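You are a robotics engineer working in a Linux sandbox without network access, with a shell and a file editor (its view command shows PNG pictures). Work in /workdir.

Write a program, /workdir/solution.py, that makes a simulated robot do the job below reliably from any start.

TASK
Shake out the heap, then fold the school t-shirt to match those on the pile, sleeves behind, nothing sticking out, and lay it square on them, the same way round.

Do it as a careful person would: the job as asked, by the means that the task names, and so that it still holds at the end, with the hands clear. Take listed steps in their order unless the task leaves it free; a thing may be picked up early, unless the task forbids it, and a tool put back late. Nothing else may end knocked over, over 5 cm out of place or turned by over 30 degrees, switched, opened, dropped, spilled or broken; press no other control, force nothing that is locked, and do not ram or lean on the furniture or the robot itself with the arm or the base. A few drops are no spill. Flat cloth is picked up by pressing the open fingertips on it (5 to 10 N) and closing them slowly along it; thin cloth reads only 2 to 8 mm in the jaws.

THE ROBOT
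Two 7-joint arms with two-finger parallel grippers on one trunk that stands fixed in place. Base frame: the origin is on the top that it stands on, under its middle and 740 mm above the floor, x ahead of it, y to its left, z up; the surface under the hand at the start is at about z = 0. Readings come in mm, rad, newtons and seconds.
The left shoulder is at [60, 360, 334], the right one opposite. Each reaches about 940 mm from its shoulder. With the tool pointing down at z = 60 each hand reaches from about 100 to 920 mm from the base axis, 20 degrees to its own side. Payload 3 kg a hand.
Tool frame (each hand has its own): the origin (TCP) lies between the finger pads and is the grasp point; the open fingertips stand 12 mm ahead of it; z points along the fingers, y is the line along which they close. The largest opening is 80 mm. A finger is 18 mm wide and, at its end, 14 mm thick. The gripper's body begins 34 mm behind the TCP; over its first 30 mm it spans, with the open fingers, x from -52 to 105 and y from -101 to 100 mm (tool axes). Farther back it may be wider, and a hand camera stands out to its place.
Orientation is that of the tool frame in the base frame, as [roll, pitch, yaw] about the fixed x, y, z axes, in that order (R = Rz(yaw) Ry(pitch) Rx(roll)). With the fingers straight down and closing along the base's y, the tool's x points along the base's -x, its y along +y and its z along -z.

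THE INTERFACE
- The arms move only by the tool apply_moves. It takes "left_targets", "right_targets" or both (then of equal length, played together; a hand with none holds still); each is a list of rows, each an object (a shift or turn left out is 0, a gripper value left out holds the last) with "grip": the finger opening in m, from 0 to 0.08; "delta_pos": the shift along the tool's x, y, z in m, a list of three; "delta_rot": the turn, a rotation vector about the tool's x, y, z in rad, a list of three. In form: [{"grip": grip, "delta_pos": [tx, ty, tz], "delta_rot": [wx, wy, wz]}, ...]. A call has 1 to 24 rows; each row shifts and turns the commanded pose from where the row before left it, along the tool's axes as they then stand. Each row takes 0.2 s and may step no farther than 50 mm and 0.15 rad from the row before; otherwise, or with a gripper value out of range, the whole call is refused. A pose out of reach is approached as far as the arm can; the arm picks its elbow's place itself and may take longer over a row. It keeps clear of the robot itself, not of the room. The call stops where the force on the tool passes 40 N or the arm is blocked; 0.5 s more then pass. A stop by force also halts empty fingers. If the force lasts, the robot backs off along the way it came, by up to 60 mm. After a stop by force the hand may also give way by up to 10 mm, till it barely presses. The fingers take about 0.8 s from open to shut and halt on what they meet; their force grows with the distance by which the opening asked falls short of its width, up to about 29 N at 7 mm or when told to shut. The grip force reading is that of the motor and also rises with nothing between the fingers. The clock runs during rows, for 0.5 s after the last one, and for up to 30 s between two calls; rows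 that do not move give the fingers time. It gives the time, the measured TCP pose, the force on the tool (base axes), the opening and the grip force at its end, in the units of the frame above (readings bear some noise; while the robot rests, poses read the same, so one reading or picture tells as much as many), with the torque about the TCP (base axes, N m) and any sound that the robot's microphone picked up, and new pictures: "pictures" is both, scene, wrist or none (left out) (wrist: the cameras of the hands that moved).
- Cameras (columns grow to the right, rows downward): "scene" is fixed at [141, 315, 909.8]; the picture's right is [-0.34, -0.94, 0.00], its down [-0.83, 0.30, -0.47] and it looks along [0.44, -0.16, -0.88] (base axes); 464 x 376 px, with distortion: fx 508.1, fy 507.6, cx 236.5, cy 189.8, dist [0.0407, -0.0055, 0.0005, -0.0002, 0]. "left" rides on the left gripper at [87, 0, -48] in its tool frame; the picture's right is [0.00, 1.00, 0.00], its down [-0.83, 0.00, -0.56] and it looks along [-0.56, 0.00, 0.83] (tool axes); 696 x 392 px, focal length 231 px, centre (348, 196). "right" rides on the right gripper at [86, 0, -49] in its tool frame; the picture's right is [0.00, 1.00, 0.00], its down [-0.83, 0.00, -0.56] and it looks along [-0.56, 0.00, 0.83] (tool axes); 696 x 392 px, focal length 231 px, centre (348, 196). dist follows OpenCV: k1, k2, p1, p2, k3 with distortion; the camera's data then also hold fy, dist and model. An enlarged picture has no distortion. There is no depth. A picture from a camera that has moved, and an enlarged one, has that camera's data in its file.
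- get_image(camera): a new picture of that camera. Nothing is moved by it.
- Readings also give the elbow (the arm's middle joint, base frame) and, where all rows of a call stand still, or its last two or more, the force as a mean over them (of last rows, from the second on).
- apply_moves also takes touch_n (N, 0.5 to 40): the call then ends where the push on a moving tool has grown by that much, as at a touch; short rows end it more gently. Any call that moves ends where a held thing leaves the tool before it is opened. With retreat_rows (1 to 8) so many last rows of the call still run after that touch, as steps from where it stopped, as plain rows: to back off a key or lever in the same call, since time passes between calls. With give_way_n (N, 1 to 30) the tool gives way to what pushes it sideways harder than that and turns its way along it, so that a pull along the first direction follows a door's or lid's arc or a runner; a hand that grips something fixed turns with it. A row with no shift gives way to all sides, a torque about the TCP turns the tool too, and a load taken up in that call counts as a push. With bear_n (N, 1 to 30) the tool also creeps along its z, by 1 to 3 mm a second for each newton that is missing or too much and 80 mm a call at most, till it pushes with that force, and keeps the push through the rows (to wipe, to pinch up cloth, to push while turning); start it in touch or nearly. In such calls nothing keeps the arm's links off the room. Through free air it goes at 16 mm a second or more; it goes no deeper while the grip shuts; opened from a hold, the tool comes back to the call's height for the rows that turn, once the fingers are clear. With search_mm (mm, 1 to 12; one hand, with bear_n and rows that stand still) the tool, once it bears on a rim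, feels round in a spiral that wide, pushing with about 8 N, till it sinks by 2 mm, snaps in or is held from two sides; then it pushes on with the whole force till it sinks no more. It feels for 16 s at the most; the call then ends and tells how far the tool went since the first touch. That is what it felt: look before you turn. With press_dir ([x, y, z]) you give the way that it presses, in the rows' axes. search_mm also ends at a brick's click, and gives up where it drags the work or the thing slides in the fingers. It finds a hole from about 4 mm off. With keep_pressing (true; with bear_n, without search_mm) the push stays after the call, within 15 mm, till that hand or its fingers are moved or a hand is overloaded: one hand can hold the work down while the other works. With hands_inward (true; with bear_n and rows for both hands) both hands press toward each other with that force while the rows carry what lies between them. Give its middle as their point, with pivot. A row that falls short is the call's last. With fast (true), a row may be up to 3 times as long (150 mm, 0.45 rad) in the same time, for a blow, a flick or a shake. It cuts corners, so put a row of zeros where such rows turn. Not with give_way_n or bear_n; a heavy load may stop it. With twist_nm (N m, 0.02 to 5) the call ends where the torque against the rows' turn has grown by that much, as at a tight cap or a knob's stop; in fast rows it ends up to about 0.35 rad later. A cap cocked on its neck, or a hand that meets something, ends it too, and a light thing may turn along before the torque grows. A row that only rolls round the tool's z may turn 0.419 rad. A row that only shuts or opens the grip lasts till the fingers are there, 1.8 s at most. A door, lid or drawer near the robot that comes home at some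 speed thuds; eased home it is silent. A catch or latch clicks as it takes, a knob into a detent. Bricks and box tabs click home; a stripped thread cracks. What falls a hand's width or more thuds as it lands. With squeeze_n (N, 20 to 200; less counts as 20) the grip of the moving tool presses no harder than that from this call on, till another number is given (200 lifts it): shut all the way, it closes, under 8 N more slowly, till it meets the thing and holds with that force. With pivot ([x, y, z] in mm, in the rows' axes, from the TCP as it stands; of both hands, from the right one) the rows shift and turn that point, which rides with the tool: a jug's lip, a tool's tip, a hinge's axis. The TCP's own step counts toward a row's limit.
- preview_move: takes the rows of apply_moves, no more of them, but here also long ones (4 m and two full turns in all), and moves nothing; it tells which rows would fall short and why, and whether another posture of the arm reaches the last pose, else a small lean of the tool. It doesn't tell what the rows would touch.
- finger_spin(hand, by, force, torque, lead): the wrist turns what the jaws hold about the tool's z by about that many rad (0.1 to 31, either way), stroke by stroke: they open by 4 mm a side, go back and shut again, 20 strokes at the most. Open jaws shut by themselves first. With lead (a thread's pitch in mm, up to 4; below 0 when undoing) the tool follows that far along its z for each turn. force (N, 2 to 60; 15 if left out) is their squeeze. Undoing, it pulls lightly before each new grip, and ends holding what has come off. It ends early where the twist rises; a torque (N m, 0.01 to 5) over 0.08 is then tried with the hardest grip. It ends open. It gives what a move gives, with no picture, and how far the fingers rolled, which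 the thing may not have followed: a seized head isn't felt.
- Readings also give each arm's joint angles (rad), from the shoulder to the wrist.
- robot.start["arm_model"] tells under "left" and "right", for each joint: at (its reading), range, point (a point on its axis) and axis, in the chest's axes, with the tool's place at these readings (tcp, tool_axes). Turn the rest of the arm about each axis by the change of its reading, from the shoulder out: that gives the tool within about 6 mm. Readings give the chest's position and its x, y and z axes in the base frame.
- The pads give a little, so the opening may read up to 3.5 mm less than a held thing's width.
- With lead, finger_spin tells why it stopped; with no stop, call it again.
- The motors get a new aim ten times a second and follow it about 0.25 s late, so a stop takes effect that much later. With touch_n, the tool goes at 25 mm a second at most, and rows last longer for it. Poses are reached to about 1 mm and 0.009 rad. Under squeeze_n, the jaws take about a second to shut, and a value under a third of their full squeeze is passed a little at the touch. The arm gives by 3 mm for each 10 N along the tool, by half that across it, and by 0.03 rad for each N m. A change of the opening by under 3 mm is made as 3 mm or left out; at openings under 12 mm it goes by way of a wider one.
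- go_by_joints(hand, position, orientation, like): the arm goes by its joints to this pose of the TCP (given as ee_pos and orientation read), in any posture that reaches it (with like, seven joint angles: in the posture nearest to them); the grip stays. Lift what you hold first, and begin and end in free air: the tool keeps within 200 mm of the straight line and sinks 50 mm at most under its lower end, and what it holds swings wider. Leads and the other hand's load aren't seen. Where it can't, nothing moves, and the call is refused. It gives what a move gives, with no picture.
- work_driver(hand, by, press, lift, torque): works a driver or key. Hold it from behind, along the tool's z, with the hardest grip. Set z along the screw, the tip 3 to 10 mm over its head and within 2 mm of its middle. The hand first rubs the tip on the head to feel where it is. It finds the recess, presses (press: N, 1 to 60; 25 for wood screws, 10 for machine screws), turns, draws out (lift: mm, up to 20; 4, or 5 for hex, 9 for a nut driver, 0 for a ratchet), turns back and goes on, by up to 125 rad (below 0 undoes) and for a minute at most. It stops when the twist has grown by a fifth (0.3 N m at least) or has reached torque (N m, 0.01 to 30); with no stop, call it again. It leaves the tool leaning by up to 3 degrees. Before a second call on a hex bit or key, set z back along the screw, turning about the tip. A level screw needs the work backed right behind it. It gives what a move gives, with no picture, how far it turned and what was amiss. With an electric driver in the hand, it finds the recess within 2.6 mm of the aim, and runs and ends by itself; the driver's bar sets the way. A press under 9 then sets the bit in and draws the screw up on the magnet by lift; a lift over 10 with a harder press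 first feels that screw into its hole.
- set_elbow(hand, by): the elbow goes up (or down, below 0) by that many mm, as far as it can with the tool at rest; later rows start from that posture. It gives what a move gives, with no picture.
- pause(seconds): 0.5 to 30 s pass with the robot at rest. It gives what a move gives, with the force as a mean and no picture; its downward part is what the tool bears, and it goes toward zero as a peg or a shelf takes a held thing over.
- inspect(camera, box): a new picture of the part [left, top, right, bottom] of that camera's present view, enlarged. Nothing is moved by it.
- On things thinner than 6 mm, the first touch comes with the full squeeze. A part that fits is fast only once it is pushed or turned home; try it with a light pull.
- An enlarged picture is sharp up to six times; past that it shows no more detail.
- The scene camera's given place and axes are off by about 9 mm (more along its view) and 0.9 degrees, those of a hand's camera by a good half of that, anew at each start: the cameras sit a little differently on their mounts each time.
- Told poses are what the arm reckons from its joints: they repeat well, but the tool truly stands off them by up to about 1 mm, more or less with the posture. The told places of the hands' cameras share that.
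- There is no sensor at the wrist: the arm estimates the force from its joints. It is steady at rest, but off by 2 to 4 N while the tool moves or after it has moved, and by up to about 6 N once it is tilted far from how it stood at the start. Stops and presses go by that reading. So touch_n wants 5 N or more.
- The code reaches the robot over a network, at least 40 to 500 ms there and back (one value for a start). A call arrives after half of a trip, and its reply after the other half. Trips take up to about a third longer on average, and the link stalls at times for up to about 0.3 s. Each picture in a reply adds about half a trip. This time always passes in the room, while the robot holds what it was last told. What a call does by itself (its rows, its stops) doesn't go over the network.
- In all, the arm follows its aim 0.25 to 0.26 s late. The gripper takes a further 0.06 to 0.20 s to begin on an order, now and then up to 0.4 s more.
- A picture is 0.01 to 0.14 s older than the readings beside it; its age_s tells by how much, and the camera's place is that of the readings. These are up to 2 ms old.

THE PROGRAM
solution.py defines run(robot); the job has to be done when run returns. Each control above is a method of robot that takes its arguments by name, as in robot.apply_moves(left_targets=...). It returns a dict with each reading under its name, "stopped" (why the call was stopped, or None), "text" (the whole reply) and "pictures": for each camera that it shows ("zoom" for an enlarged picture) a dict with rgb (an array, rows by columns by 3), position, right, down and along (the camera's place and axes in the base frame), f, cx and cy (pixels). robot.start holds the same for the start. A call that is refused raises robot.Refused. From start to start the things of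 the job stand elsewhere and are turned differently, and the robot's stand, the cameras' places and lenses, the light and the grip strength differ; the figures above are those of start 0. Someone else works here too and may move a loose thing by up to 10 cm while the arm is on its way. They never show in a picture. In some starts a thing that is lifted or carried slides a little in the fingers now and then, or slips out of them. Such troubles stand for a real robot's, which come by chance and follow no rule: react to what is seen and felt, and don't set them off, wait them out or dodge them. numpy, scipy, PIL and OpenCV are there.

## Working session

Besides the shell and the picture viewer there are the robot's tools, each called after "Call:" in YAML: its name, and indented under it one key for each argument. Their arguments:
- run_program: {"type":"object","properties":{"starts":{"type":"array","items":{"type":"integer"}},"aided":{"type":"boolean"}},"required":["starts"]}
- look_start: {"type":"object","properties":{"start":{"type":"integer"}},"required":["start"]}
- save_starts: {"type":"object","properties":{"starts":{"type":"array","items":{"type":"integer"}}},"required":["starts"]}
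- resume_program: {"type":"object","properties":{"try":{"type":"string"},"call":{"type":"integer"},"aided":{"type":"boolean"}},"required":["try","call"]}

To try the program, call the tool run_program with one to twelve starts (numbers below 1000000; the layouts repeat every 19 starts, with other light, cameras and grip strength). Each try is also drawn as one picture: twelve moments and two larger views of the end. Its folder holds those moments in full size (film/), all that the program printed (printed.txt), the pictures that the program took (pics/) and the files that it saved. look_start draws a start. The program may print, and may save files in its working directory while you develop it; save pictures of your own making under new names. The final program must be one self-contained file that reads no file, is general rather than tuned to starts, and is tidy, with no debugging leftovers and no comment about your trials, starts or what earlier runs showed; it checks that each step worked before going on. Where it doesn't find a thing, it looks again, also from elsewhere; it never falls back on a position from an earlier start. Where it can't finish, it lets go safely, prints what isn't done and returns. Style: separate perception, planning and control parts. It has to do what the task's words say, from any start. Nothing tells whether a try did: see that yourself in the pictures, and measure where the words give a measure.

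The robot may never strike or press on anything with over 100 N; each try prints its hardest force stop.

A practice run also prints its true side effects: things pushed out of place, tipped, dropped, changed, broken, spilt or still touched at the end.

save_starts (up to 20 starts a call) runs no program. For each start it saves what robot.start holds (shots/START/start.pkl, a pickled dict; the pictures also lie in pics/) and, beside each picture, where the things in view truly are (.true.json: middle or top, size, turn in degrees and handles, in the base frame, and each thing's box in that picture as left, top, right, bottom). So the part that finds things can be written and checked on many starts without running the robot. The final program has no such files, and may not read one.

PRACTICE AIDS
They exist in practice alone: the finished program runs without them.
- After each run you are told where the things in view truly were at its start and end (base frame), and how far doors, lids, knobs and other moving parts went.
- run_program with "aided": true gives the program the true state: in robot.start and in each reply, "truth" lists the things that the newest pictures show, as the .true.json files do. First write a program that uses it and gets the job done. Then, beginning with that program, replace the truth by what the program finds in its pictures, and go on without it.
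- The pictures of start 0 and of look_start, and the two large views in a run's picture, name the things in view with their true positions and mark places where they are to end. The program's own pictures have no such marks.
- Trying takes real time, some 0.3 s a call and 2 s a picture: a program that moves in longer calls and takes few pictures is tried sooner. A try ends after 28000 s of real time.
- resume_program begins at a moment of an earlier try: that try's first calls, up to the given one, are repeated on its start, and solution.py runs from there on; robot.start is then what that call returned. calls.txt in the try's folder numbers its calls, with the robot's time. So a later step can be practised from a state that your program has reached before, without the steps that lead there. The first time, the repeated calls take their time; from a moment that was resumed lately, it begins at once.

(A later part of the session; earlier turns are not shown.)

```bash
cd /workdir; cat src/c_read.py src/d_arm.py
```

```text
def farthest_pair(patch):
    ring = patch.ring[::2]
    spans = norm(ring[:, None] - ring)
    return ring[list(np.unravel_index(spans.argmax(), spans.shape))]


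def find_sleeves(patch):
    """The sleeve tips of a shirt that lies in a triangle, or None.

    Of the triangle's sides, only the one along the shoulders bulges outward.
    """
    ring = patch.ring
    tips = find_tips(patch)
    if len(tips) < 3 or not 55000 < patch.area < 108000:
        return None
    corners = max(itertools.combinations(tips, 3), key=lambda three: cv2.contourArea(ring[list(three)].astype(np.float32)))
    sides = []
    for first, last in zip(corners, np.roll(corners, -1)):
        stretch = np.roll(ring, -first, 0)[:(last - first) % len(ring)]
        bulge = -Frame(ring[first], heading(ring[last] - ring[first])).local(stretch)[:, 1].mean()
        sides.append((bulge, norm(ring[last] - ring[first]), ring[[first, last]]))
    bulge, length, ends = max(sides, key=lambda side: side[0])
    return ends if bulge > 25 and length > 370 and min(side[1] for side in sides) > 250 else None


FLAT_WIDTH = 314.0
HALF_SHIRT = np.array([(0, 0), (0, 157), (-255, 157), (-262, 195), (-325, 215), (-385, 160), (-428, 62), (-418, 0)], float)
FLAT_SHIRT = np.concatenate([np.linspace(a, b, 50) * [1, side] for side in (1, -1) for a, b in zip(HALF_SHIRT, HALF_SHIRT[1:])])


@dataclass
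class Shirt:
    """A shirt seen from its hem: the frame lies in the middle of the hem and points away from the collar.

    Without a patch it is a shirt as it would lie flat there, to plan ahead with.
    """
    patch: Patch
    hem: Frame
    width: float

    def __post_init__(self):
        self.outline = self.hem.local(self.patch.ring) if self.patch else FLAT_SHIRT
        self.length = -self.outline[:, 0].min()

    def reach(self, side, back):
        """How far the cloth reaches to one side (+1 is left), at these distances from the hem."""
        near = np.abs(self.outline[:, 0] + np.asarray(back, float)[..., None]) < 4
        return np.where(near, side * self.outline[:, 1], 0).max(-1)

    def corner(self, side):
        """The point of the outline that is nearest to a corner of the hem."""
        return self.outline[norm(self.outline - [0, side * self.width / 2]).argmin()]

    def sleeve(self, side):
        """The outer tip of a sleeve."""
        upper = self.outline[self.outline[:, 0] < -0.62 * self.length]
        return upper[(upper @ [-0.45, side]).argmax()] if len(upper) else self.corner(side)

    def edge(self, side):
        """How far the cloth reaches to one side, from near the hem to near the shoulder."""
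        return self.reach(side, np.linspace(35, self.length - 70, 10))

    def end(self, across):
        """Where the cloth ends toward the collar, so far to the left of the axis."""
        return self.outline[np.abs(self.outline[:, 1] - across) < 4, 0].min(initial=0.0)

    def neck(self):
        """How far to the left of the frame's axis the collar lies."""
        slopes = [self.outline[(self.outline @ [-1, 0.12 * side]).argmax(), 1] for side in (1, -1)]
        return np.mean(slopes) if 90 < slopes[0] - slopes[1] < 150 else 0.0

    def face(self):
        """+1 if the front is up, -1 if it is down, 0 if the view doesn't tell."""
        disc, letters = (len(points) * self.patch.plan.step ** 2 for points in self.patch.marks())
        if letters > 250:
            return 1
        return -1 if disc > 400 or self.length > FLAT_LENGTH else 0

    def shows_shoulders(self):
        return self.length > FLAT_LENGTH and all(self.end(self.neck() + 130 * side) < 70 - self.length for side in SIDES)

    def is_flat(self, leniency):
        """Whether it lies at its full size, with both corners of the hem and both sleeves out."""
        short = [420 - self.length, 307 - self.width, abs(self.neck()) - 13]
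        for side in SIDES:
            short += [norm(self.corner(side) - [0, side * self.width / 2]) - 15, 168 - side * self.sleeve(side)[1]]
        return self.shows_shoulders() and max(short) < leniency


FLAT_LENGTH = 375.0


def fit_hem(patch, frame, width):
    """Fit the hem and the side seams next to it, from a first guess; gives the misfit and the shirt."""
    depth = ndimage.distance_transform_edt(patch.mask) - ndimage.distance_transform_edt(~patch.mask)
    shape = np.array([(0, y) for y in np.linspace(-0.38, 0.38, 9)]
                     + [(-back, y) for back in np.linspace(40, 190, 6) for y in (-0.5, 0.5)])

    def misfit(values):
        points = Frame(values[:2], values[2]).world(shape * [1, values[3]])
        return patch.plan.read(depth, points) * patch.plan.step

    fit = optimize.least_squares(misfit, [*frame.origin, frame.angle, width], loss="soft_l1", f_scale=3,
                                 x_scale=[1, 1, 0.005, 1], max_nfev=30)
    return np.abs(fit.fun).mean(), Shirt(patch, Frame(fit.x[:2], wrap(fit.x[2])), fit.x[3])


def find_shirt(patch):
    """The shirt, if its hem lies out at full width, else None. In doubt the hem is the edge far from the robot."""
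    fits = []
    for right, left in itertools.permutations(patch.ring[find_tips(patch)], 2):
        frame = Frame((right + left) / 2, heading(left - right) - np.pi / 2)
        if 250 < norm(left - right) < 360 and frame.local(patch.centre)[0] < -110:
            fits.append(fit_hem(patch, frame, norm(left - right)))
    fits = [(misfit, shirt) for misfit, shirt in fits if misfit < 5 and 275 < shirt.width < 345]
    fits = [(misfit + abs(shirt.width - FLAT_WIDTH) / 10 - np.cos(shirt.hem.angle), shirt) for misfit, shirt in fits]
    return min(fits, key=lambda fit: fit[0])[1] if fits else None


def realign(patch, shirt, open_sides):
    """The shirt after a fold that may have shifted it, by its open side seam or else by its two folded edges."""
    hem = shirt.hem
    for _ in range(2):
        view = Shirt(patch, hem, shirt.width)
        backs = np.linspace(35, 220 if open_sides else view.length - 60, 12)
        axis = np.mean([side * (view.reach(side, backs) - shirt.width / 2) for side in open_sides or SIDES], 0)
        slope, middle = stats.siegelslopes(axis, -backs)
        end = view.outline[(view.outline[:, 0] > -60) & (np.abs(view.outline[:, 1] - middle) < 60), 0]
        hem = Frame(hem.world([np.median(end) if len(end) else 0.0, middle]), hem.angle + np.arctan(slope))
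    return Shirt(patch, hem, shirt.width)


@dataclass
class Packet:
    """A folded shirt that lies front up."""
    patch: Patch
    box: Box        # its body, heading toward the collar
    excess: float   # how far anything sticks out of that
    disc: np.ndarray

    def faults(self, size):
        """What keeps it from matching folded shirts of this size."""
        checks = {"length": abs(self.box.size[0] - size[0]) < 19, "width": abs(self.box.size[1] - size[1]) < 20,
                  "something sticks out": self.excess < 13, "print off centre": abs(self.disc[1]) < 18,
                  "not square": self.patch.area > 0.88 * self.box.size.prod()}
        return [fault for fault, fine in checks.items() if not fine]


def find_packet(patch):
    box = printed_box(patch)
    if box is None or box.size.max() > 300:
        return None
    frame = box.frame
    for _ in range(2):
        ring = frame.local(patch.ring)
        beside = [ring[(np.abs(ring[:, 0]) < 0.36 * box.size[0]) & (side * ring[:, 1] > 0)] for side in (1, -1)]
        slope = np.mean([np.polyfit(*edge.T, 1)[0] for edge in beside])
        frame = Frame(frame.origin, frame.angle + np.arctan(slope))
    ring = frame.local(patch.ring)
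    high, low = ([sign * np.percentile(sign * ring[(np.abs(ring[:, 1 - k]) < 0.38 * box.size[1 - k]) & (sign * ring[:, k] > 0), k], 75)
                  for k in (0, 1)] for sign in (1, -1))
    body = Box.between(frame, low, high)
    return Packet(patch, body, body.distance(patch.ring).max(), body.frame.local(patch.marks()[0].mean(0)))


# ------------------------------------------------------------------ planning
# A hand's pose is [x, y, z, yaw, lean, sway]. At yaw 0 the fingers close along y and the camera is on
# the near side; a lean above 0 tips the fingers toward the arm's own foot, a sway above 0 to its left.

TOUCH = 15.0        # height of the tool point with the fingertips on flat cloth
HOVER = 75.0        # how far above its grip a hand waits
CRUISE = 170.0      # height from which an empty hand passes over the cloth and the pile
CLEAR = 370.0       # and over whatever stands beside the table
# Room is left for furniture at the table's rim and for things on it: how far they reach over the rim, and how high.
SURROUNDS = ((22.0, 170.0), (-45.0, 340.0))
TRUNK_RADIUS, FOOT_RADIUS = 40.0, 95.0
HAND_BALLS = np.array([[0, 0, -12, 25], [0, 0, -78, 48], [0, 62, -72, 42], [0, -62, -72, 42],
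                       [72, 0, -66, 38], [0, 0, -140, 50]], float)
# Along a forearm, which bows out to its left: the share of the way to the elbow, the bow and the radius.
FOREARM_BALLS = np.array([[0, 0, 62], [0, 62, 66], [0.25, 62, 66], [0.25, 10, 52], [0.5, 35, 72], [0.75, 0, 70], [1, 0, 85]])
HAND_CORNERS = np.array([[x, y, -36] for x in (-32, 32) for y in (-101, -50, 50, 101)]
                        + [[105, 25, -34], [105, -25, -34], [-52, 0, -34]], float)
FINGERTIPS = np.array([[9, 33, 12], [-9, 33, 12], [9, -33, 12], [-9, -33, 12]], float)
BOARD_RIM = 28.0    # the board under the pile shows by this much


def pose(point, z, yaw, lean=0.0):
    return np.array([point[0], point[1], z, yaw, lean, 0.0], float)


def shifted(key, shift=(0.0, 0.0), up=0.0, turn=0.0):
    return key + np.r_[shift, up, turn, 0, 0]


def at_height(key, z):
    return shifted(key, up=z - key[2])


def fill_in(keys, parts=3):
    """A list of poses with more poses between its neighbours."""
    keys = np.asarray(keys)
    steps = np.arange(parts)[:, None] / parts
    between = keys[..., :-1, None, :] * (1 - steps) + keys[..., 1:, None, :] * steps
    return np.concatenate([between.reshape(*keys.shape[:-2], -1, 6), keys[..., -1:, :]], -2)


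class Arm:
    """An arm held in the upright plane through its tool point."""

    def __init__(self, start, hand):
        model = start["arm_model"][hand]
        axes, chest = np.array(start["chest axes"]), np.array(start["chest position"])
        point, axis = np.array(model["point"]) @ axes + chest, np.array(model["axis"]) @ axes
        upper, fore = point[3] - point[1], point[4] - point[3]
        to_tool = np.array(model["tcp"]) @ axes + chest - point[4]
        self.shoulder = point[0]
        self.upper, self.fore = norm(upper), norm(fore)
        self.cranks = np.arccos([abs(upper @ axis[2]) / self.upper, abs(fore @ axis[4]) / self.fore])
        self.length = abs(to_tool @ axis[6])
        self.offset = np.sqrt(to_tool @ to_tool - self.length ** 2)
        self.sense = np.sign(axis[0, 2])
        self.low, self.high = np.array(model["range"]).T

    def azimuth(self, points):
        return heading(np.asarray(points)[..., :2] - self.shoulder[:2])

    def radius(self, points):
        return norm(np.asarray(points)[..., :2] - self.shoulder[:2])

    def at(self, azimuth, radius, z, lean=0.0):
        return pose(self.shoulder[:2] + radius * unit(azimuth), z, azimuth, lean)

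    def tipped(self, key, toward):
        """The pose with the fingers tipped toward a level vector, by its length in rad."""
        ahead, left = Frame(np.zeros(2), self.azimuth(key)).local(toward)
        return key + [0, 0, 0, 0, -ahead, left]

    def wrist(self, poses, extra=0.0):
        """The wrist's azimuth, and how far it stands out from the shoulder and above it, with an extra lean."""
        lean, sway = poses[..., 4] + extra, poses[..., 5]
        length = self.length * np.cos(sway)
        ahead, left = self.radius(poses) + length * np.sin(lean), -self.length * np.sin(sway)
        return (self.azimuth(poses) + np.arctan2(left, ahead), np.hypot(ahead, left) - self.offset * np.cos(lean),
                poses[..., 2] - self.shoulder[2] + length * np.cos(lean) + self.offset * np.sin(lean))

    def eased(self, poses):
        """The poses, leaned just as much more as the arm needs to reach them with ease."""
        poses = np.array(poses, float)
        extra = np.arange(70) // 2 * 0.03 * (-1) ** np.arange(70)
        _, out, up = self.wrist(poses[..., None, :], extra)
        span = np.hypot(out, up)
        easy = (span > np.interp(poses[..., 2:3], [25, 100], [216, 232])) & (span < 695) & (out > 150)
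        poses[..., 4] += extra[easy.argmax(-1)]
        return poses

    def rotation(self, poses):
        azimuth, flat = self.azimuth(poses).reshape(-1, 1), poses.reshape(-1, 6)
        turns = Rotation.from_euler("ZYX", np.c_[azimuth, flat[:, 4:]]) * Rotation.from_euler("z", flat[:, 3:4] - azimuth)
        return (turns.as_matrix() * [-1, 1, -1]).reshape(*poses.shape[:-1], 3, 3)

    def pose_of(self, position, rotation):
        azimuth = self.azimuth(position)
        upright = Rotation.from_euler("z", -azimuth) * Rotation.from_matrix(rotation * [-1, 1, -1])
        lean, sway, yaw = upright.as_euler("YXZ")
        return np.r_[position, wrap(azimuth + yaw), lean, sway]

    def joints(self, poses):
        azimuth, out, up = self.wrist(poses)
        span, a, b = np.hypot(out, up), self.upper, self.fore
        at_shoulder = np.arccos(np.clip((a * a + span ** 2 - b * b) / (2 * a * span), -1, 1))
        at_elbow = np.arccos(np.clip((a * a + b * b - span ** 2) / (2 * a * b), -1, 1))
        lift = np.arctan2(out, up) - at_shoulder - self.cranks[0]
        bend = self.cranks.sum() + np.pi - at_elbow
        roll = wrap(self.sense * (azimuth - poses[..., 3]), (self.low[6] + self.high[6]) / 2)
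        zero = np.zeros_like(lift)
        return np.stack([self.sense * azimuth, lift, zero, bend, zero, np.pi - lift - bend + poses[..., 4], roll], -1)

    def reach_slack(self, poses):
        """How far the poses are from the limits of the arm, roughly in mm."""
        joints = self.joints(poses)
        span = np.hypot(*self.wrist(poses)[1:])
        turning = np.minimum(joints - self.low, self.high - joints)[..., [0, 1, 5, 6]].min(-1)
        return np.minimum(np.minimum(3 * (span - 210), 3 * (705 - span)), 150 * (turning - 0.08))

    def on_hand(self, poses, points):
        return poses[..., None, :3] + np.einsum("...ij,kj->...ki", self.rotation(poses), points)

    def balls(self, poses):
        """Balls that cover the hand (first) and the arm: centres and radii."""
        azimuth, *reach = self.wrist(poses)
        radial = unit(azimuth)

        def in_plane(out, up):
            return self.shoulder + np.concatenate([out[..., None] * radial, up[..., None]], -1)

        slope = self.joints(poses)[..., 1] + self.cranks[0]
        elbow = in_plane(self.upper * np.sin(slope), self.upper * np.cos(slope))
        wrist = in_plane(*reach)
        flange = poses[..., :3] - self.length * self.rotation(poses)[..., 2]
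        aside = np.cross([0, 0, 1], in_plane(np.ones_like(slope), 0 * slope) - self.shoulder)
        forearm = [wrist + share * (elbow - wrist) + bow * aside for share, bow, _ in FOREARM_BALLS]
        links = [flange, *forearm, (2 * elbow + self.shoulder) / 3, (elbow + 2 * self.shoulder) / 3]
        centres = np.concatenate([self.on_hand(poses, HAND_BALLS[:, :3]), np.stack(links, -2)], -2)
        return centres, np.r_[HAND_BALLS[:, 3], 48, FOREARM_BALLS[:, 2], 72, 72]


@dataclass
class Room:
    """What the arms and the cloth have to keep clear of."""
    arms: dict
    table: Box = None
    pile: Box = None

    def feet(self):
        return [arm.shoulder[:2] for arm in self.arms.values()]

    def free(self, points):
        """How far points of the table are from its rim and from all that stands on it."""
        gaps = [-self.table.distance(points) - 15, self.pile.distance(points) - BOARD_RIM, norm(points) - TRUNK_RADIUS]
        return np.min(gaps + [norm(points - foot) - FOOT_RADIUS for foot in self.feet()], 0)

    def slack(self, hand, poses):
        """How much room one arm has to spare in these poses, the other arm aside."""
        arm = self.arms[hand]
        centres, radii = arm.balls(poses)
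        gaps = [arm.reach_slack(poses), (norm(centres[..., :2]) - radii).min(-1) - TRUNK_RADIUS]
        for other in self.arms.values():
            count = len(HAND_BALLS) if other is arm else len(radii)
            away = centres[..., :count, :] - other.shoulder
            away[..., 2] = np.maximum(away[..., 2], 0)
            gaps.append((norm(away) - radii[:count]).min(-1) - FOOT_RADIUS)
        corners = arm.on_hand(poses, HAND_CORNERS)
        gaps.append(2 * (corners[..., 2].min(-1) - 20))
        if self.table is not None:
            inside = -self.table.distance(centres[..., :2])
            for over, height in SURROUNDS:
                away = np.stack([inside - over, centres[..., 2] - height])
                gaps.append((np.hypot(*np.maximum(away, 0)) + np.minimum(away.max(0), 0) - radii).min(-1))
        if self.pile is not None:
            gaps.append(np.maximum(self.pile.distance(corners[..., :2]) - 12, 2 * (corners[..., 2] - PILE_TOP - 4)).min(-1))
            tips = arm.on_hand(poses, FINGERTIPS)
            gaps.append(np.maximum(self.pile.distance(tips[..., :2]) - BOARD_RIM, tips[..., 2] + 20 - PILE_TOP).min(-1))
        return np.min(gaps, 0)

    def gap(self, left, right, give=0.0):
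        """The room between the two arms in these poses.

        All but the hands may overlap by the give, as the robot then swings its elbows aside.
        """
        (a, radii), (b, _) = self.arms["left"].balls(left), self.arms["right"].balls(right)
        links = np.arange(len(radii)) > len(HAND_BALLS)
        radii = radii + np.where(links, 10, 4)
        give = give * (links[:, None] | links)
        gaps = norm(a[..., :, None, :] - b[..., None, :, :]) - radii[:, None] - radii
        return np.maximum(gaps, (gaps + give) / (1 + give / 25)).min((-1, -2))

    def path_slack(self, hand, paths):
        """The least slack along each path, given by its key poses; also the paths filled in."""
        arm = self.arms[hand]
        dense = arm.eased(fill_in(paths))
        slack = self.slack(hand, dense).min(-1)
        jumps = np.abs(np.diff(arm.joints(dense)[..., [0, 6]], axis=-2)).max((-1, -2)) > np.pi
        uneven = (np.abs(arm.rotation(dense)[..., 2, 1]) > 0.05) | (np.abs(dense[..., 4]) > 0.3)
        tipped = (uneven & (dense[..., 2] < TOUCH + 1)).any(-1)
        return np.where(jumps | tipped, np.minimum(slack, -50), slack), dense

    def parked(self, hand):
        arm = self.arms[hand]
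        return arm.at(0.7 * np.sign(arm.shoulder[1]), 380, 420)

    def choose(self, options, enough=25.0, give=18.0):
        """From each working hand's (cost, key poses) options, the best that can be done together.

        Gives (merit, {hand: key poses}), or None. A hand without options stays parked.
        """
        count = len(next(iter(options.values()))[0][1])
        short = {}
        for hand in HANDS:
            costs, paths = map(np.array, zip(*options.get(hand, [(0.0, [self.parked(hand)] * count)])))
            slack, dense = self.path_slack(hand, paths)
            costs = costs + 60 * np.abs(dense[..., 4] * (dense[..., 2] < 24)).max(-1)
            best = [k for k in np.argsort(costs - np.minimum(slack, enough))[:40] if slack[k] > 0][:7]
            if not best:
                return None
            short[hand] = costs[best], slack[best], dense[best], paths[best]
        (cost_l, slack_l, dense_l, _), (cost_r, slack_r, dense_r, _) = short["left"], short["right"]
        slack = np.minimum(self.gap(dense_l[:, None], dense_r[None], give).min(-1), np.minimum.outer(slack_l, slack_r))
        merit = np.where(slack > 0, np.minimum(slack, enough) - np.add.outer(cost_l, cost_r), -np.inf)
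        if not np.isfinite(merit.max()):
            return None
        picks = dict(zip(HANDS, np.unravel_index(merit.argmax(), merit.shape)))
        return merit.max(), {hand: short[hand][3][picks[hand]] for hand in options}

    def swing(self, hand, start, goal, height, count=7):
        """Key poses of an empty hand: up to a height, round its own foot, and down to the goal."""
        arm = self.arms[hand]
        ends = np.array([start, goal])
        if norm(start[:2] - goal[:2]) > 20:
            ends[:, 2] = np.maximum(ends[:, 2], height)
        polar = np.c_[arm.azimuth(ends), arm.radius(ends), ends[:, 2], ends[:, 4], arm.joints(ends)[:, 6]]
        steps = np.linspace(polar[0], polar[1], count)
        keys = np.array([arm.at(*step[:4]) for step in steps])
        keys[:, 3] -= arm.sense * steps[:, 4]
        lowered = [np.linspace(key, at_height(key, end[2]), 3)[1:] for key, end in ((keys[0], start), (keys[-1], goal))]
        return np.concatenate([lowered[0][::-1], keys, lowered[1]])

    def routes(self, start, goal, spare):
        """Ways for both empty hands from start to goal, with their slack, the simplest first."""
        park = {hand: self.parked(hand) for hand in HANDS}
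        stops = [[]]
        for one, other in (HANDS, HANDS[::-1]):
            stops.append([{one: goal[one], other: start[other]}])
        for one, other in (HANDS, HANDS[::-1]):
            stops.append([{one: start[one], other: park[other]}, {one: goal[one], other: park[other]}])
        for first, last in itertools.product(HANDS, HANDS):
            stops.append([{**start, first: park[first]}, park, {**goal, last: park[last]}])
        for between, height in itertools.product(stops, (CRUISE, CLEAR)):
            stations = [start, *between, goal]
            paths = {hand: np.concatenate([self.swing(hand, a[hand], b[hand], height) for a, b in zip(stations, stations[1:])])
                     for hand in HANDS}
            eased = {hand: self.arms[hand].eased(paths[hand]) for hand in HANDS}
            slacks = np.array([self.gap(eased["left"], eased["right"])] + [self.slack(h, eased[h]) for h in HANDS])
            yield (slacks.min(1) - np.minimum(slacks[:, [0, -1]].min(1) - 4, [spare, 8, 8])).min(), paths

    def route(self, start, goal, wary):
        tried = []
        for slack, paths in self.routes(start, goal, 80 if wary else 25):
            if slack > 0:
                return paths
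            tried.append((slack, paths))
        slack, paths = max(tried, key=lambda pair: pair[0])
        if slack < -25:
            raise Trouble("no clear way for the arms")
        return paths
```

```bash
cd /workdir; cat src/e_plan.py
```

```text
# An action gives each working hand its key poses: over the cloth, down on it, shut on it,
# the way that it carries the cloth, and last its pose after letting go.

HANG_ONE = 570.0                        # height at which the shirt hangs free from one point
DROP_ENDS, DROP_SLEEVES, DROP_HEM, DROP_SHOULDERS = 385.0, 315.0, 425.0, 400.0     # how far it hangs down from two points
SWEET_SPOT = np.array([400.0, 0.0])     # where both hands work most easily
SIDES = (1, -1)                         # left and right


@dataclass
class Grip:
    """Where the fingers are to meet, and the heading in which the outer one scoops."""
    point: np.ndarray
    inward: float
    leeway: float = 0.8
    opening: float = 40.0
    height: float = TOUCH

    def starts(self):
        """The ways to take it, as (cost, first three key poses)."""
        offsets = np.linspace(-self.leeway, self.leeway, 2 * int(np.ceil(self.leeway / 0.27)) + 1)
        for offset, flip in itertools.product(offsets, (0, np.pi)):
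            closing = self.inward + offset
            yaw, open_at = closing - np.pi / 2 + flip, self.point - unit(closing) * self.opening / 2
            yield 14 * abs(offset), [pose(open_at, self.height + HOVER, yaw), pose(open_at, self.height, yaw), pose(self.point, self.height, yaw)]


def opening_for(keys):
    return 2 * norm(keys[2, :2] - keys[1, :2])


def edge_grip(point, direction, depth=26.0, **more):
    return Grip(point + depth * unit(direction), direction, **more)


def side_grip(frame, point, side, **more):
    """A grip straight in from the left or right edge of cloth that lies along a frame."""
    return edge_grip(frame.world(point), frame.angle - side * np.pi / 2, **more)


def risen(key):
    return shifted(key, up=HOVER)


def best_plan(plans):
    return max(filter(None, plans), key=lambda plan: plan[0], default=None)


def places(room, footprint, angles, pinches=(), count=60):
    """Frames in which a footprint lies free and given (hand, point)s are in easy reach, best first."""
    ticks = np.arange(-300, 301, 15)
    shifts = np.stack(np.meshgrid(ticks, ticks), -1).reshape(-1, 2)
    found = []
    for cost, angle in angles:
        turned = Frame(np.zeros(2), angle)
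        origins = SWEET_SPOT + shifts - turned.world(np.mean(footprint, 0))
        spare = room.free(origins[:, None] + turned.world(footprint)).min(-1)
        for hand, point in pinches:
            points = origins + turned.world(point)
            spare = np.min([spare, room.arms[hand].radius(points) - 275, room.free(points) - 45,
                            -room.table.distance(points) - 75], 0)
        merit = np.minimum(spare, 25) - cost - 0.03 * norm(shifts)
        found += [(merit[k], Frame(origins[k], angle)) for k in np.argsort(-merit)[:150]]
    frames = []
    for _, frame in sorted(found, key=lambda pair: -pair[0]):
        if all(norm(frame.origin - f.origin) + 200 * abs(frame.angle - f.angle) > 22 for f in frames):
            frames.append(frame)
            yield frame
            if len(frames) == count:
                return


def around(angle, most=0.6):
    return [(25 * abs(offset), angle + offset) for offset in np.arange(-most, most + 0.01, 0.15)]


def plan_trail(room, grip, toward):
    """Lift the shirt by one point, so that it hangs out, and trail it down toward the left (+1) or right."""
    footprint = [(x, y) for x in (0, -130, -260, -390, -500) for y in (-85, 85)]
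    plans = []
    for hand in HANDS:
        if not 275 < room.arms[hand].radius(grip.point) < 780:
            continue
        first, last = HANDS[::toward]
        pinches = [(first, (0, 0)), (last, (-470, 80)), (last, (-470, -80))]
        for frame in places(room, footprint, around(toward * np.pi / 2), pinches, count=8):
            start, end = frame.world([-HANG_ONE + 20, 0]), frame.origin
            options = []
            for cost, keys in grip.starts():
                lifted = pose((2 * grip.point + SWEET_SPOT) / 3, 300, keys[0][3])
                for yaw in wrap(frame.angle + np.arange(4) * np.pi / 2, keys[0][3]):
                    way = [lifted, pose((start + SWEET_SPOT) / 2, HANG_ONE, yaw), pose(start, HANG_ONE - 20, yaw), pose(end, 28, yaw)]
                    options.append((cost + 2 * abs(yaw - keys[0][3]), keys + way + [risen(way[-1])]))
            plans.append(room.choose({hand: options}))
            if plans[-1]:
                break
    return best_plan(plans)


def lay_keys(frame, across, yaw, drop, inset=0.0):
    """One hand's way from where the shirt hangs free to where it is laid; the lower end is dragged a little."""
    keys = [pose(frame.world([x, across]), z, yaw) for x, z in ((-drop - 20, drop + 35), (-drop + 60, drop - 45), (-130, 145))]
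    keys.append(pose(frame.world([0, across - np.sign(across) * inset]), 24, yaw))
    return keys + [risen(keys[-1])]


def plan_hang(room, grips, frame, width, drop, inset=0.0):
    """Lift the shirt by two points, the first ending on the frame's left, and lay it in that frame."""
    span, middle = grips[0].point - grips[1].point, (grips[0].point + grips[1].point) / 2
    hang = frame.world([-0.7 * drop, 0])
    plans = []
    for hands in (HANDS, HANDS[::-1]):
        natural = -np.pi / 2 + np.pi * (hands != HANDS)
        first, last = wrap(heading(span) + natural), wrap(frame.angle + np.pi / 2 + natural)
        if max(abs(first), abs(last)) > 2.1:
            continue
        turn, options = last - first, {}
        for hand, grip, side in zip(hands, grips, SIDES):
            options[hand] = []
            for cost, keys in grip.starts():
                carried = keys[0][3] + turn
                for extra in [0.0] + [wrap(frame.angle + flip - carried) for flip in (0, np.pi)]:
                    way = [pose(middle + (hang - middle) * t + side * unit(heading(span) + turn * t) * norm(span) / 2,
                                z, keys[0][3] + (turn + extra) * t)
                           for t, z in ((0, 110), (0.3, 270), (0.65, 400), (1, drop + 60))]
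                    way += lay_keys(frame, side * width / 2, carried + extra, drop, inset)
                    options[hand].append((cost + 3 * abs(extra), keys + way))
        plan = room.choose(options)
        plans.append(plan and (plan[0] - 4 * abs(turn), plan[1]))
    return best_plan(plans)


def plan_spread(room, pairs, angle, drop):
    """Hang the shirt from one of these pairs of grips and lay it out along a heading; gives the action and its frame."""
    away = np.cos(angle) > 0
    footprint = [(x, side * y) for x, y in ((20, 235 if away else 185), (-150, 170), (-0.9 * drop, 165)) for side in SIDES]
    pinches = [(hand, (x, side * np.cos(angle) * y)) for x, y in ((-275, 140), (0, 225))[:1 + away] for hand, side in zip(HANDS, SIDES)]
    width = max(norm(pairs[0][0].point - pairs[0][1].point), 440)
    for frame in places(room, footprint, around(angle), pinches, count=14):
        plan = best_plan(plan_hang(room, pair, frame, width, drop, inset=0 if away else 50) for pair in pairs)
        if plan:
            return *plan, frame, drop
    return None


def plan_lay(room, holding, frame, width, drop):
    """The way down for a shirt that hangs from both hands, as near to the frame as they can."""
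    across = frame.local([holding[hand][:2] for hand in HANDS])[:, 1]
    sides = np.sign(across - across.mean())
    for back, inset, narrower in sorted(itertools.product((0, 15, 30, 60, 100), (0, 20, 40, 70), (0, 50, 150)), key=lambda c: 2 * c[0] + c[1] + c[2]):
        nearer = Frame(frame.world([-back, 0]), frame.angle)
        plan = room.choose({hand: [(0.0, [holding[hand]] + lay_keys(nearer, side * (width - narrower) / 2, holding[hand][3], drop, inset))]
                            for hand, side in zip(HANDS, sides)})
        if plan:
            return plan[1]
    raise Trouble("no room to lay the shirt down")


def plan_look(room, point, height, hands):
    """A pose from which one hand's camera looks down on a point; the first of the hands that is near enough."""
    for hand in sorted(hands, key=lambda hand: max(room.arms[hand].radius(point), 640)):
        arm = room.arms[hand]
        for radius in np.arange(max(arm.radius(point) + 40, 300), 280, -20):
            key = arm.at(arm.azimuth(point), radius, height, 0.45)
            if arm.reach_slack(key) > 35 and room.choose({hand: [(0.0, [key, key])]}):
                return hand, key
    raise Trouble("no pose to look from")


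def plan_sightings(room, hand, point):
    """Poses from which a hand's camera sees a point from different sides and heights."""
    arm = room.arms[hand]
    keys = [shifted(arm.at(arm.azimuth(point) + aside, arm.radius(point) + out, z, lean), turn=turn)
            for aside, out, z, turn, lean in ((0.0, 90, 250, 0.0, 0.5), (0.45, 110, 390, -1.5, 0.0), (0.0, 60, 440, 0.0, 0.45),
                                              (-0.45, 110, 400, 1.4, 0.0), (0.0, 170, 420, 2.4, -0.2))]
    return [key for key in keys if room.choose({hand: [(0.0, [key, key])]})]
```

```bash
cd /workdir; cat src/f_fold.py src/g_control.py
```

```text
# The shirt is folded face down, hem away from the robot: first each side onto the back,
# then the collar end onto the hem, which turns the front up.

HEM_GRIP = 20.0         # how far from the hem the shirt is taken at its corners
SWEEP = 42.0            # how far the opened fingers stroke on over a turned edge, to lay it down


def plan_by_hem(room, shirt, place):
    """Hang the shirt from the corners of its hem and lay it out."""
    grips = [edge_grip(shirt.hem.world(shirt.corner(side)), shirt.hem.angle + np.pi + side * np.pi / 4, depth=30, leeway=np.pi / 4)
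             for side in SIDES]
    for back, shift in ((0, 0), (10, 0), (10, 20), (10, -20), (25, 0)):
        frame = Frame(place.world([-HEM_GRIP - back, shift]), place.angle)
        plan = plan_hang(room, grips, frame, norm(grips[0].point - grips[1].point), DROP_HEM)
        if plan:
            return plan[0] - back, plan[1], frame
    return None


def arc(key, end, rise, sweep, roundness=1.0):
    """Key poses that carry an edge over a fold, set it down at the end point and stroke on over it."""
    t, span = np.linspace(0, 1, 9)[1:], end - key[:3]
    shares = roundness * (1 - np.cos(np.pi * t)) / 2 + (1 - roundness) * t
    keys = [shifted(key, span[:2] * share, span[2] * share + rise * up) for share, up in zip(shares, np.sin(np.pi * t))]
    swept = shifted(keys[-1], sweep * unit(heading(span)), 12)
    return [*keys, swept, risen(swept)]


def plan_side_fold(room, shirt, side, line):
    """Fold one side onto the back, by a point near the hem and by the sleeve.

    The line gives the fold's distance from the shirt's axis at these two points.
    """
    hem, corner, sleeve = shirt.hem, shirt.corner(side), shirt.sleeve(side)
    back = HEM_GRIP - min(corner[0], 0)
    sleeve = [sleeve[0] + 8, side * shirt.reach(side, -sleeve[0] - 8)]
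    choices = [[(0.0, side_grip(hem, (-back, side * max(shirt.reach(side, back + 6), abs(corner[1]))), side, depth=24, leeway=0.5, opening=36))],
               [(0.2 * (depth - 26), side_grip(hem, sleeve, side, depth=depth, leeway=1.0, opening=40))
                for depth in np.arange(26, max(abs(sleeve[1]) - 170, 27), 18)]]
    ways = [[], []]
    for way, grips, fold, sweep in zip(ways, choices, line, (0.6 * SWEEP, SWEEP)):
        for extra, grip in grips:
            back, out = hem.local(grip.point)
            end = np.r_[hem.world([back, 2 * side * fold - out]), 25]
            way += [(cost / 2 + extra, keys + arc(keys[2], end, 0.4 * norm(end[:2] - grip.point), sweep)) for cost, keys in grip.starts()]
    return best_plan(room.choose(dict(zip(hands, ways)), 15) for hands in (HANDS, HANDS[::-1]))


def plan_half_fold(room, strip, wanted):
    """Turn the collar end of the strip over onto the hem end, so that the packet has the wanted length.

    Where the hands would come too near the table's rim, they first drag the strip toward them.
    """
    hem, plans = strip.hem, []
    fold = wanted + 6 - strip.length
    for drag, sweep in sorted(itertools.product((0, 20, 40, 60, 85), (SWEEP, 25, 10)), key=lambda c: c[0] - 2 * c[1]):
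        ways = []
        for side in SIDES:
            across = side * np.clip(strip.reach(side, strip.length - 55) - 14, 68, 88)
            back = max(strip.end(across), 4 - strip.length) + 28
            start, end = hem.world([[back - drag, across], [2 * fold - back - drag, across]])
            ways.append([])
            for cost, keys in Grip(hem.world([back, across]), hem.angle, leeway=0.27, opening=42, height=TOUCH + 3).starts():
                dragged = pose(start, 30, keys[2][3])
                way = np.array(keys + [dragged] + arc(dragged, np.r_[end, 36], 0.42 * norm(end - start), sweep, 0.6))
                for first, last in ((0, 0), (0, -0.2), (-0.1, -0.2)):
                    leans = np.interp(np.arange(len(way)), [3, 9], [first, last])
                    ways[-1].append((cost + drag / 20 + (SWEEP - sweep) / 4 - 5 * last, np.c_[way[:, :4], leans, way[:, 5]]))
        plans.append(room.choose(dict(zip(HANDS, ways)), 10))
        if sum(map(bool, plans)) > 2:
            break
    return best_plan(plans)


def folding_place(room):
    """The frame for the hem of the flat shirt that leaves the hands most room for all folds."""
    def shirt_at(hem, ahead):
        return Shirt(None, Frame(hem.world([ahead, 0]), hem.angle), FLAT_WIDTH)

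    planners = [lambda hem: plan_by_hem(room, shirt_at(hem, 0), hem),
                lambda hem: plan_side_fold(room, shirt_at(hem, 0), -1, (90, 90)),
                lambda hem: plan_side_fold(room, shirt_at(hem, 0), 1, (90, 90)),
                lambda hem: plan_half_fold(room, shirt_at(hem, -15), 220)]
    pinches = [("left", (0, 135)), ("right", (0, -135)), ("left", (-400, 78)), ("right", (-400, -78))]
    rated = []
    for hem in places(room, FLAT_SHIRT[::25], around(0.0, 0.3), pinches, count=50):
        merits = [plan[0] for plan in itertools.takewhile(bool, (planner(hem) for planner in planners))]
        if len(merits) == len(planners):
            rated.append((min(merits) + 0.1 * sum(merits) - 10 * abs(hem.angle) + min(room.free(hem.world(FLAT_SHIRT)).min(), 20) / 2, hem))
        if len(rated) == 10:
            break
    if not rated:
        raise Trouble("no room on the table to lay the shirt out")
    return best_plan(rated)[1]


def plan_lift(room, strip, size):
    """Take the strip by its shoulders and hang it over the far end of the pile; gives also how far it hangs down."""
    hem, pile, ways = strip.hem, room.pile.frame, []
    across = [side * np.clip(strip.reach(side, strip.length - 55) - 14, 68, 88) for side in SIDES]
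    backs = [max(strip.end(y), 4 - strip.length) + 28 for y in across]
    drop, turn = -np.mean(backs), wrap(pile.angle - hem.angle)
    ahead_of_pile = strip.length - 1.5 * size[0] - 30
    for hand, grip_at, y in zip(HANDS, backs, across):
        ways.append([])
        for cost, keys in Grip(hem.world([grip_at, y]), hem.angle, leeway=0.27, opening=42, height=TOUCH + 3).starts():
            keys += [pose(hem.world([grip_at + ahead, y]), z, keys[2][3]) for ahead, z in ((30, 110), (140, 280), (290, drop + 40))]
            last = pose(pile.world([ahead_of_pile, y - np.mean(across)]), PILE_TOP + drop + 42, keys[2][3] + turn)
            ways[-1] += [(cost + 10 * back, keys + [room.arms[hand].tipped(last, -back * pile.axes[0])]) for back in (0, 0.3, 0.6)]
    plan = room.choose(dict(zip(HANDS, ways)), 15)
    return plan and (*plan, drop)


def plan_fold_down(room, holding, length, drop, size):
    """Ways to lay the hanging strip on the pile from its far end and fold the collar end back over it, best first.

    Near the fold the hands tip their fingers toward it and toward each other, to make room for the arms.
    """
    pile, half, plans = room.pile.frame, size[0] / 2, []
    hem, top = length - 3 * half - 6, 2 * half + 6 - length + drop
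    across = pile.local([holding[hand][:2] for hand in HANDS])[:, 1]
    for short, back, apart in itertools.product((10, 30, 55), (0.0, 0.3, 0.6, 0.85), (0.0, 0.25, 0.5)):
        heel = short - half
        way = [(hem - 50, drop - 5, 0.2), (heel, drop + 25 - hem + heel, 1.0), (heel + 5, 0.84 * top + 22, 1.0),
               (0.6 * top - half, 0.63 * top + 30, 0.7), (0.87 * top - half, 0.34 * top + 34, 0.3), (top - half, 36, 0.0),
               (top - half + SWEEP, 48, 0.0)]
        options = {}
        for hand, y in zip(HANDS, across - across.mean()):
            arm = room.arms[hand]
            far = arm.radius(pile.origin) > 600
            keys = [arm.tipped(pose(pile.world([x, y]), PILE_TOP + z, holding[hand][3]),
                               [-back * share, -np.sign(y) * apart * max(share, 0.6) * (1 if far else 0.4)] @ pile.axes) for x, z, share in way]
            options[hand] = [(short / 10 + 2 * back + 4 * apart, [holding[hand]] + keys + [risen(keys[-1])])]
        plans.append(room.choose(options, 20, give=60))
    return [{hand: keys[1:] for hand, keys in ways.items()} for _, ways in sorted(filter(None, plans), key=lambda plan: -plan[0])]


# ------------------------------------------------------------------- control

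class Hands:
    """Moves the two hands and checks what comes of it."""

    def __init__(self, robot, room):
        self.robot, self.room, self.reading = robot, room, robot.start
        self.shut = set()
        self.mounts = dict.fromkeys(HANDS, np.zeros(6))

    def send(self, control, **arguments):
        try:
            self.reading = getattr(self.robot, control)(**arguments)
        except self.robot.Refused as refusal:
            raise Trouble(f"refused: {refusal}") from refusal
        return self.reading

    def placed(self, hand):
        turn = Rotation.from_euler("xyz", self.reading[hand + "_orientation"]).as_matrix()
        return np.array(self.reading[hand + "_ee_pos"], float), turn

    def pose(self, hand):
        return self.room.arms[hand].pose_of(*self.placed(hand))

    def poses(self):
        return {hand: self.pose(hand) for hand in HANDS}

    def width(self, hand):
        return self.reading[hand + "_grip_width"]

    def rows(self, paths, step, turn_step=0.13):
        """Rows that take the hands through their key poses together."""
        keys = {}
        for hand, path in paths.items():
            here = self.pose(hand)
            here[3] = wrap(here[3], path[0][3])
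            keys[hand] = np.array([here, *path])
        gaps = np.max([np.maximum(norm(np.diff(k[:, :3], axis=0)) / step, np.abs(np.diff(k[:, 3:], axis=0)).max(-1) / turn_step)
                       for k in keys.values()], 0)
        elapsed = np.r_[0, np.cumsum(np.maximum(gaps, 1e-6))]
        ticks = np.linspace(0, elapsed[-1], int(np.ceil(elapsed[-1])) + 1)[1:]
        moves = {}
        for hand, k in keys.items():
            arm = self.room.arms[hand]
            dense = arm.eased(np.stack([np.interp(ticks, elapsed, column) for column in k.T], -1))
            position, turn = self.placed(hand)
            turns = np.concatenate([[turn], arm.rotation(dense)])
            moves[hand] = (turns, np.diff([position, *dense[:, :3]], axis=0),
                           Rotation.from_matrix(turns[:-1].transpose(0, 2, 1) @ turns[1:]).as_rotvec())
        parts = np.ceil(np.max([norm(move[2]) for move in moves.values()], 0) / 0.145 + 1e-9).astype(int)
        return {hand: [{"delta_pos": list(shift @ start @ Rotation.from_rotvec(spin * k / n).as_matrix() / n / 1000),
                        "delta_rot": list(spin / n)}
                       for start, shift, spin, n in zip(*move, parts) for k in range(n)]
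                for hand, move in moves.items()}

    def follow(self, paths, step=45.0, opening=None):
        """Go through the key poses, and check that the hands arrive."""
        rows = self.rows(paths, step)
        for hand, width in (opening or {}).items():
            rows[hand][0]["grip"] = width / 1000
        for first in range(0, len(next(iter(rows.values()))), 24):
            reply = self.send("apply_moves", **{hand + "_targets": r[first:first + 24] for hand, r in rows.items()})
            if reply["stopped"] or "out of reach" in reply["text"]:
                break
        if any(norm(self.placed(hand)[0] - path[-1][:3]) > 12 for hand, path in paths.items()):
            raise Trouble(reply["stopped"] or "a hand fell short of its way")

    def could_follow(self, paths, step):
        """Whether the robot itself finds the way in reach."""
        rows = self.rows(paths, step)
        try:
            return "fall short" not in self.robot.preview_move(**{hand + "_targets": r[:24] for hand, r in rows.items()})["text"]
        except self.robot.Refused:
            return False

    def straighten(self):
        """Bring an empty arm whose elbow has wandered back into its upright plane."""
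        for hand, arm in self.room.arms.items():
            off = np.abs(self.reading[hand + "_joint angles"] - arm.joints(self.pose(hand)))
            if off[2] > 0.9 or off[4] > 1.2:
                with contextlib.suppress(Trouble):
                    if self.pose(hand)[2] < CRUISE:
                        self.follow({hand: [at_height(self.pose(hand), CRUISE + 10)]})
                    here = arm.eased(self.pose(hand))
                    self.send("go_by_joints", hand=hand, position=list(here[:3]), like=list(arm.joints(here)),
                              orientation=list(Rotation.from_matrix(arm.rotation(here)).as_euler("xyz")))

    def travel(self, goal, opening=None):
        """Take the empty hands to their poses; a hand without one is parked."""
        goal = {hand: goal.get(hand, self.room.parked(hand)) for hand in HANDS}
        for attempt in range(3):
            self.straighten()
            try:
                return self.follow(self.room.route(self.poses(), goal, wary=attempt > 0), opening=opening)
            except Trouble:
                if attempt == 2:
                    raise
                if attempt == 1:
                    self.part()

    def part(self):
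        """Swing each empty hand a little to its own side, out of the other's way."""
        for hand, arm in self.room.arms.items():
            here = self.pose(hand)
            aside = 0.3 * np.sign(arm.shoulder[1])
            key = pose(arm.at(arm.azimuth(here) + aside, min(arm.radius(here), 480), 0), max(here[2], CRUISE), here[3] + aside)
            with contextlib.suppress(Trouble):
                self.follow({hand: [at_height(here, key[2]), key]})

    def scoop(self, action, press, tilt):
        """Press the open fingertips on the cloth and draw the outer one in to the inner one.

        The tilt lets the outer finger reach the table while the inner one stands on thick cloth.
        """
        inwards = {hand: unit(heading(keys[2] - keys[1])) for hand, keys in action.items()}
        self.follow({hand: [self.room.arms[hand].tipped(shifted(keys[1], up=up), tilt * inwards[hand]) for up in (25, 6)]
                     for hand, keys in action.items()})
        rows = {}
        for hand, keys in action.items():
            opening = opening_for(keys) / 1000
            shift = [0, np.sign(inwards[hand] @ self.placed(hand)[1][:2, 1]) * opening / 8, 0]
            closing = [{"grip": opening * share, "delta_pos": shift} for share in (0.75, 0.5, 0.25, 0)]
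            rows[hand + "_targets"] = [{"grip": opening}] * 3 + closing + [{"grip": 0.0, "delta_pos": [1e-5, 0, 0]}] * 2
        self.shut |= set(action)
        self.send("apply_moves", bear_n=press, **rows)

    def pinch(self, action, press=6.5, tilt=0.0):
        """Take hold of the cloth; a hand that comes up empty tries once more, a little farther in."""
        self.travel({hand: keys[0] for hand, keys in action.items()}, {hand: opening_for(keys) for hand, keys in action.items()})
        self.scoop(action, press, tilt)
        again = {hand: keys + 0.4 * (keys[2] - keys[1]) for hand, keys in action.items() if not self.holds(hand)}
        if again:
            self.follow({hand: [shifted(self.pose(hand), up=8)] for hand in again})
            self.let_go(again, max(map(opening_for, again.values())))
            self.scoop(again, press, tilt)
        self.check_hold(action)

    def holds(self, hand):
        return 0.8 < self.width(hand) < 25

    def check_hold(self, hands):
        if not all(map(self.holds, hands)):
            raise Trouble("no cloth between the fingers")

    def carry(self, paths, step=45.0):
        self.follow(paths, step)
        self.check_hold(paths)

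    def shake(self, hands, stroke, times=2):
        """Flick the held shirt to and fro along a vector."""
        rows = {}
        for hand in hands:
            local = np.asarray(stroke) @ self.placed(hand)[1] / 1000
            rows[hand + "_targets"] = [{"delta_pos": list(local * way)} for way in (1, -1) * times + (0, 0)]
        self.send("apply_moves", fast=True, **rows)
        self.check_hold(hands)

    def stretch(self, most):
        """Draw the hands apart till the cloth is taut between them; gives their distance."""
        span = self.placed("left")[0] - self.placed("right")[0]
        count = int(np.clip(np.ceil((most - norm(span)) / 40), 1, 24))
        step = span / norm(span) * max(most - norm(span), 2) / 2000 / count
        self.send("apply_moves", touch_n=5, **{
            hand + "_targets": [{"delta_pos": list(side * step @ self.placed(hand)[1])}] * count
            for hand, side in zip(HANDS, (1, -1))})
        self.check_hold(HANDS)
        return norm(self.placed("left")[0] - self.placed("right")[0])

    def open(self, hands, opening):
        self.send("apply_moves", **{hand + "_targets": [{"grip": opening / 1000}] for hand in hands})
        self.shut -= set(hands)

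    def let_go(self, hands, opening=36.0):
        """Open the fingers and lift them clear."""
        self.open(hands, opening)
        poses = {hand: self.pose(hand) for hand in hands}
        low = {hand: [shifted(here, up=25), risen(here)] for hand, here in poses.items() if here[2] < CRUISE - 45}
        if low:
            self.follow(low, 30)

    def set_down(self):
        """After a mishap, lower whatever is still held and let go of it."""
        poses = {hand: self.pose(hand) for hand in self.shut}
        if any(map(self.holds, poses)):
            floors = {hand: 45 + PILE_TOP * (self.room.pile.distance(here[:2]) < 110) for hand, here in poses.items()}
            with contextlib.suppress(Trouble):
                self.follow({hand: [at_height(here, min(here[2], floors[hand]))] for hand, here in poses.items()})
        self.let_go(HANDS, 50)

    def picture(self, hand):
        return corrected(self.robot.get_image(camera=hand)["pictures"][hand], self.mounts[hand])

    def close_up(self, hand, picture, points, z, margin=25.0):
        """An enlarged picture of the part of a view that holds these points."""
        corners = np.concatenate([points + margin * unit(k * np.pi / 2) for k in range(4)])
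        column, row, _ = project(picture, corners, z)
        rows, columns = picture["rgb"].shape[:2]
        box = np.clip([column.min(), row.min(), column.max(), row.max()], 0, [columns, rows] * 2)
        return corrected(self.robot.inspect(camera=hand, box=[int(v) for v in box])["pictures"]["zoom"], self.mounts[hand])
```

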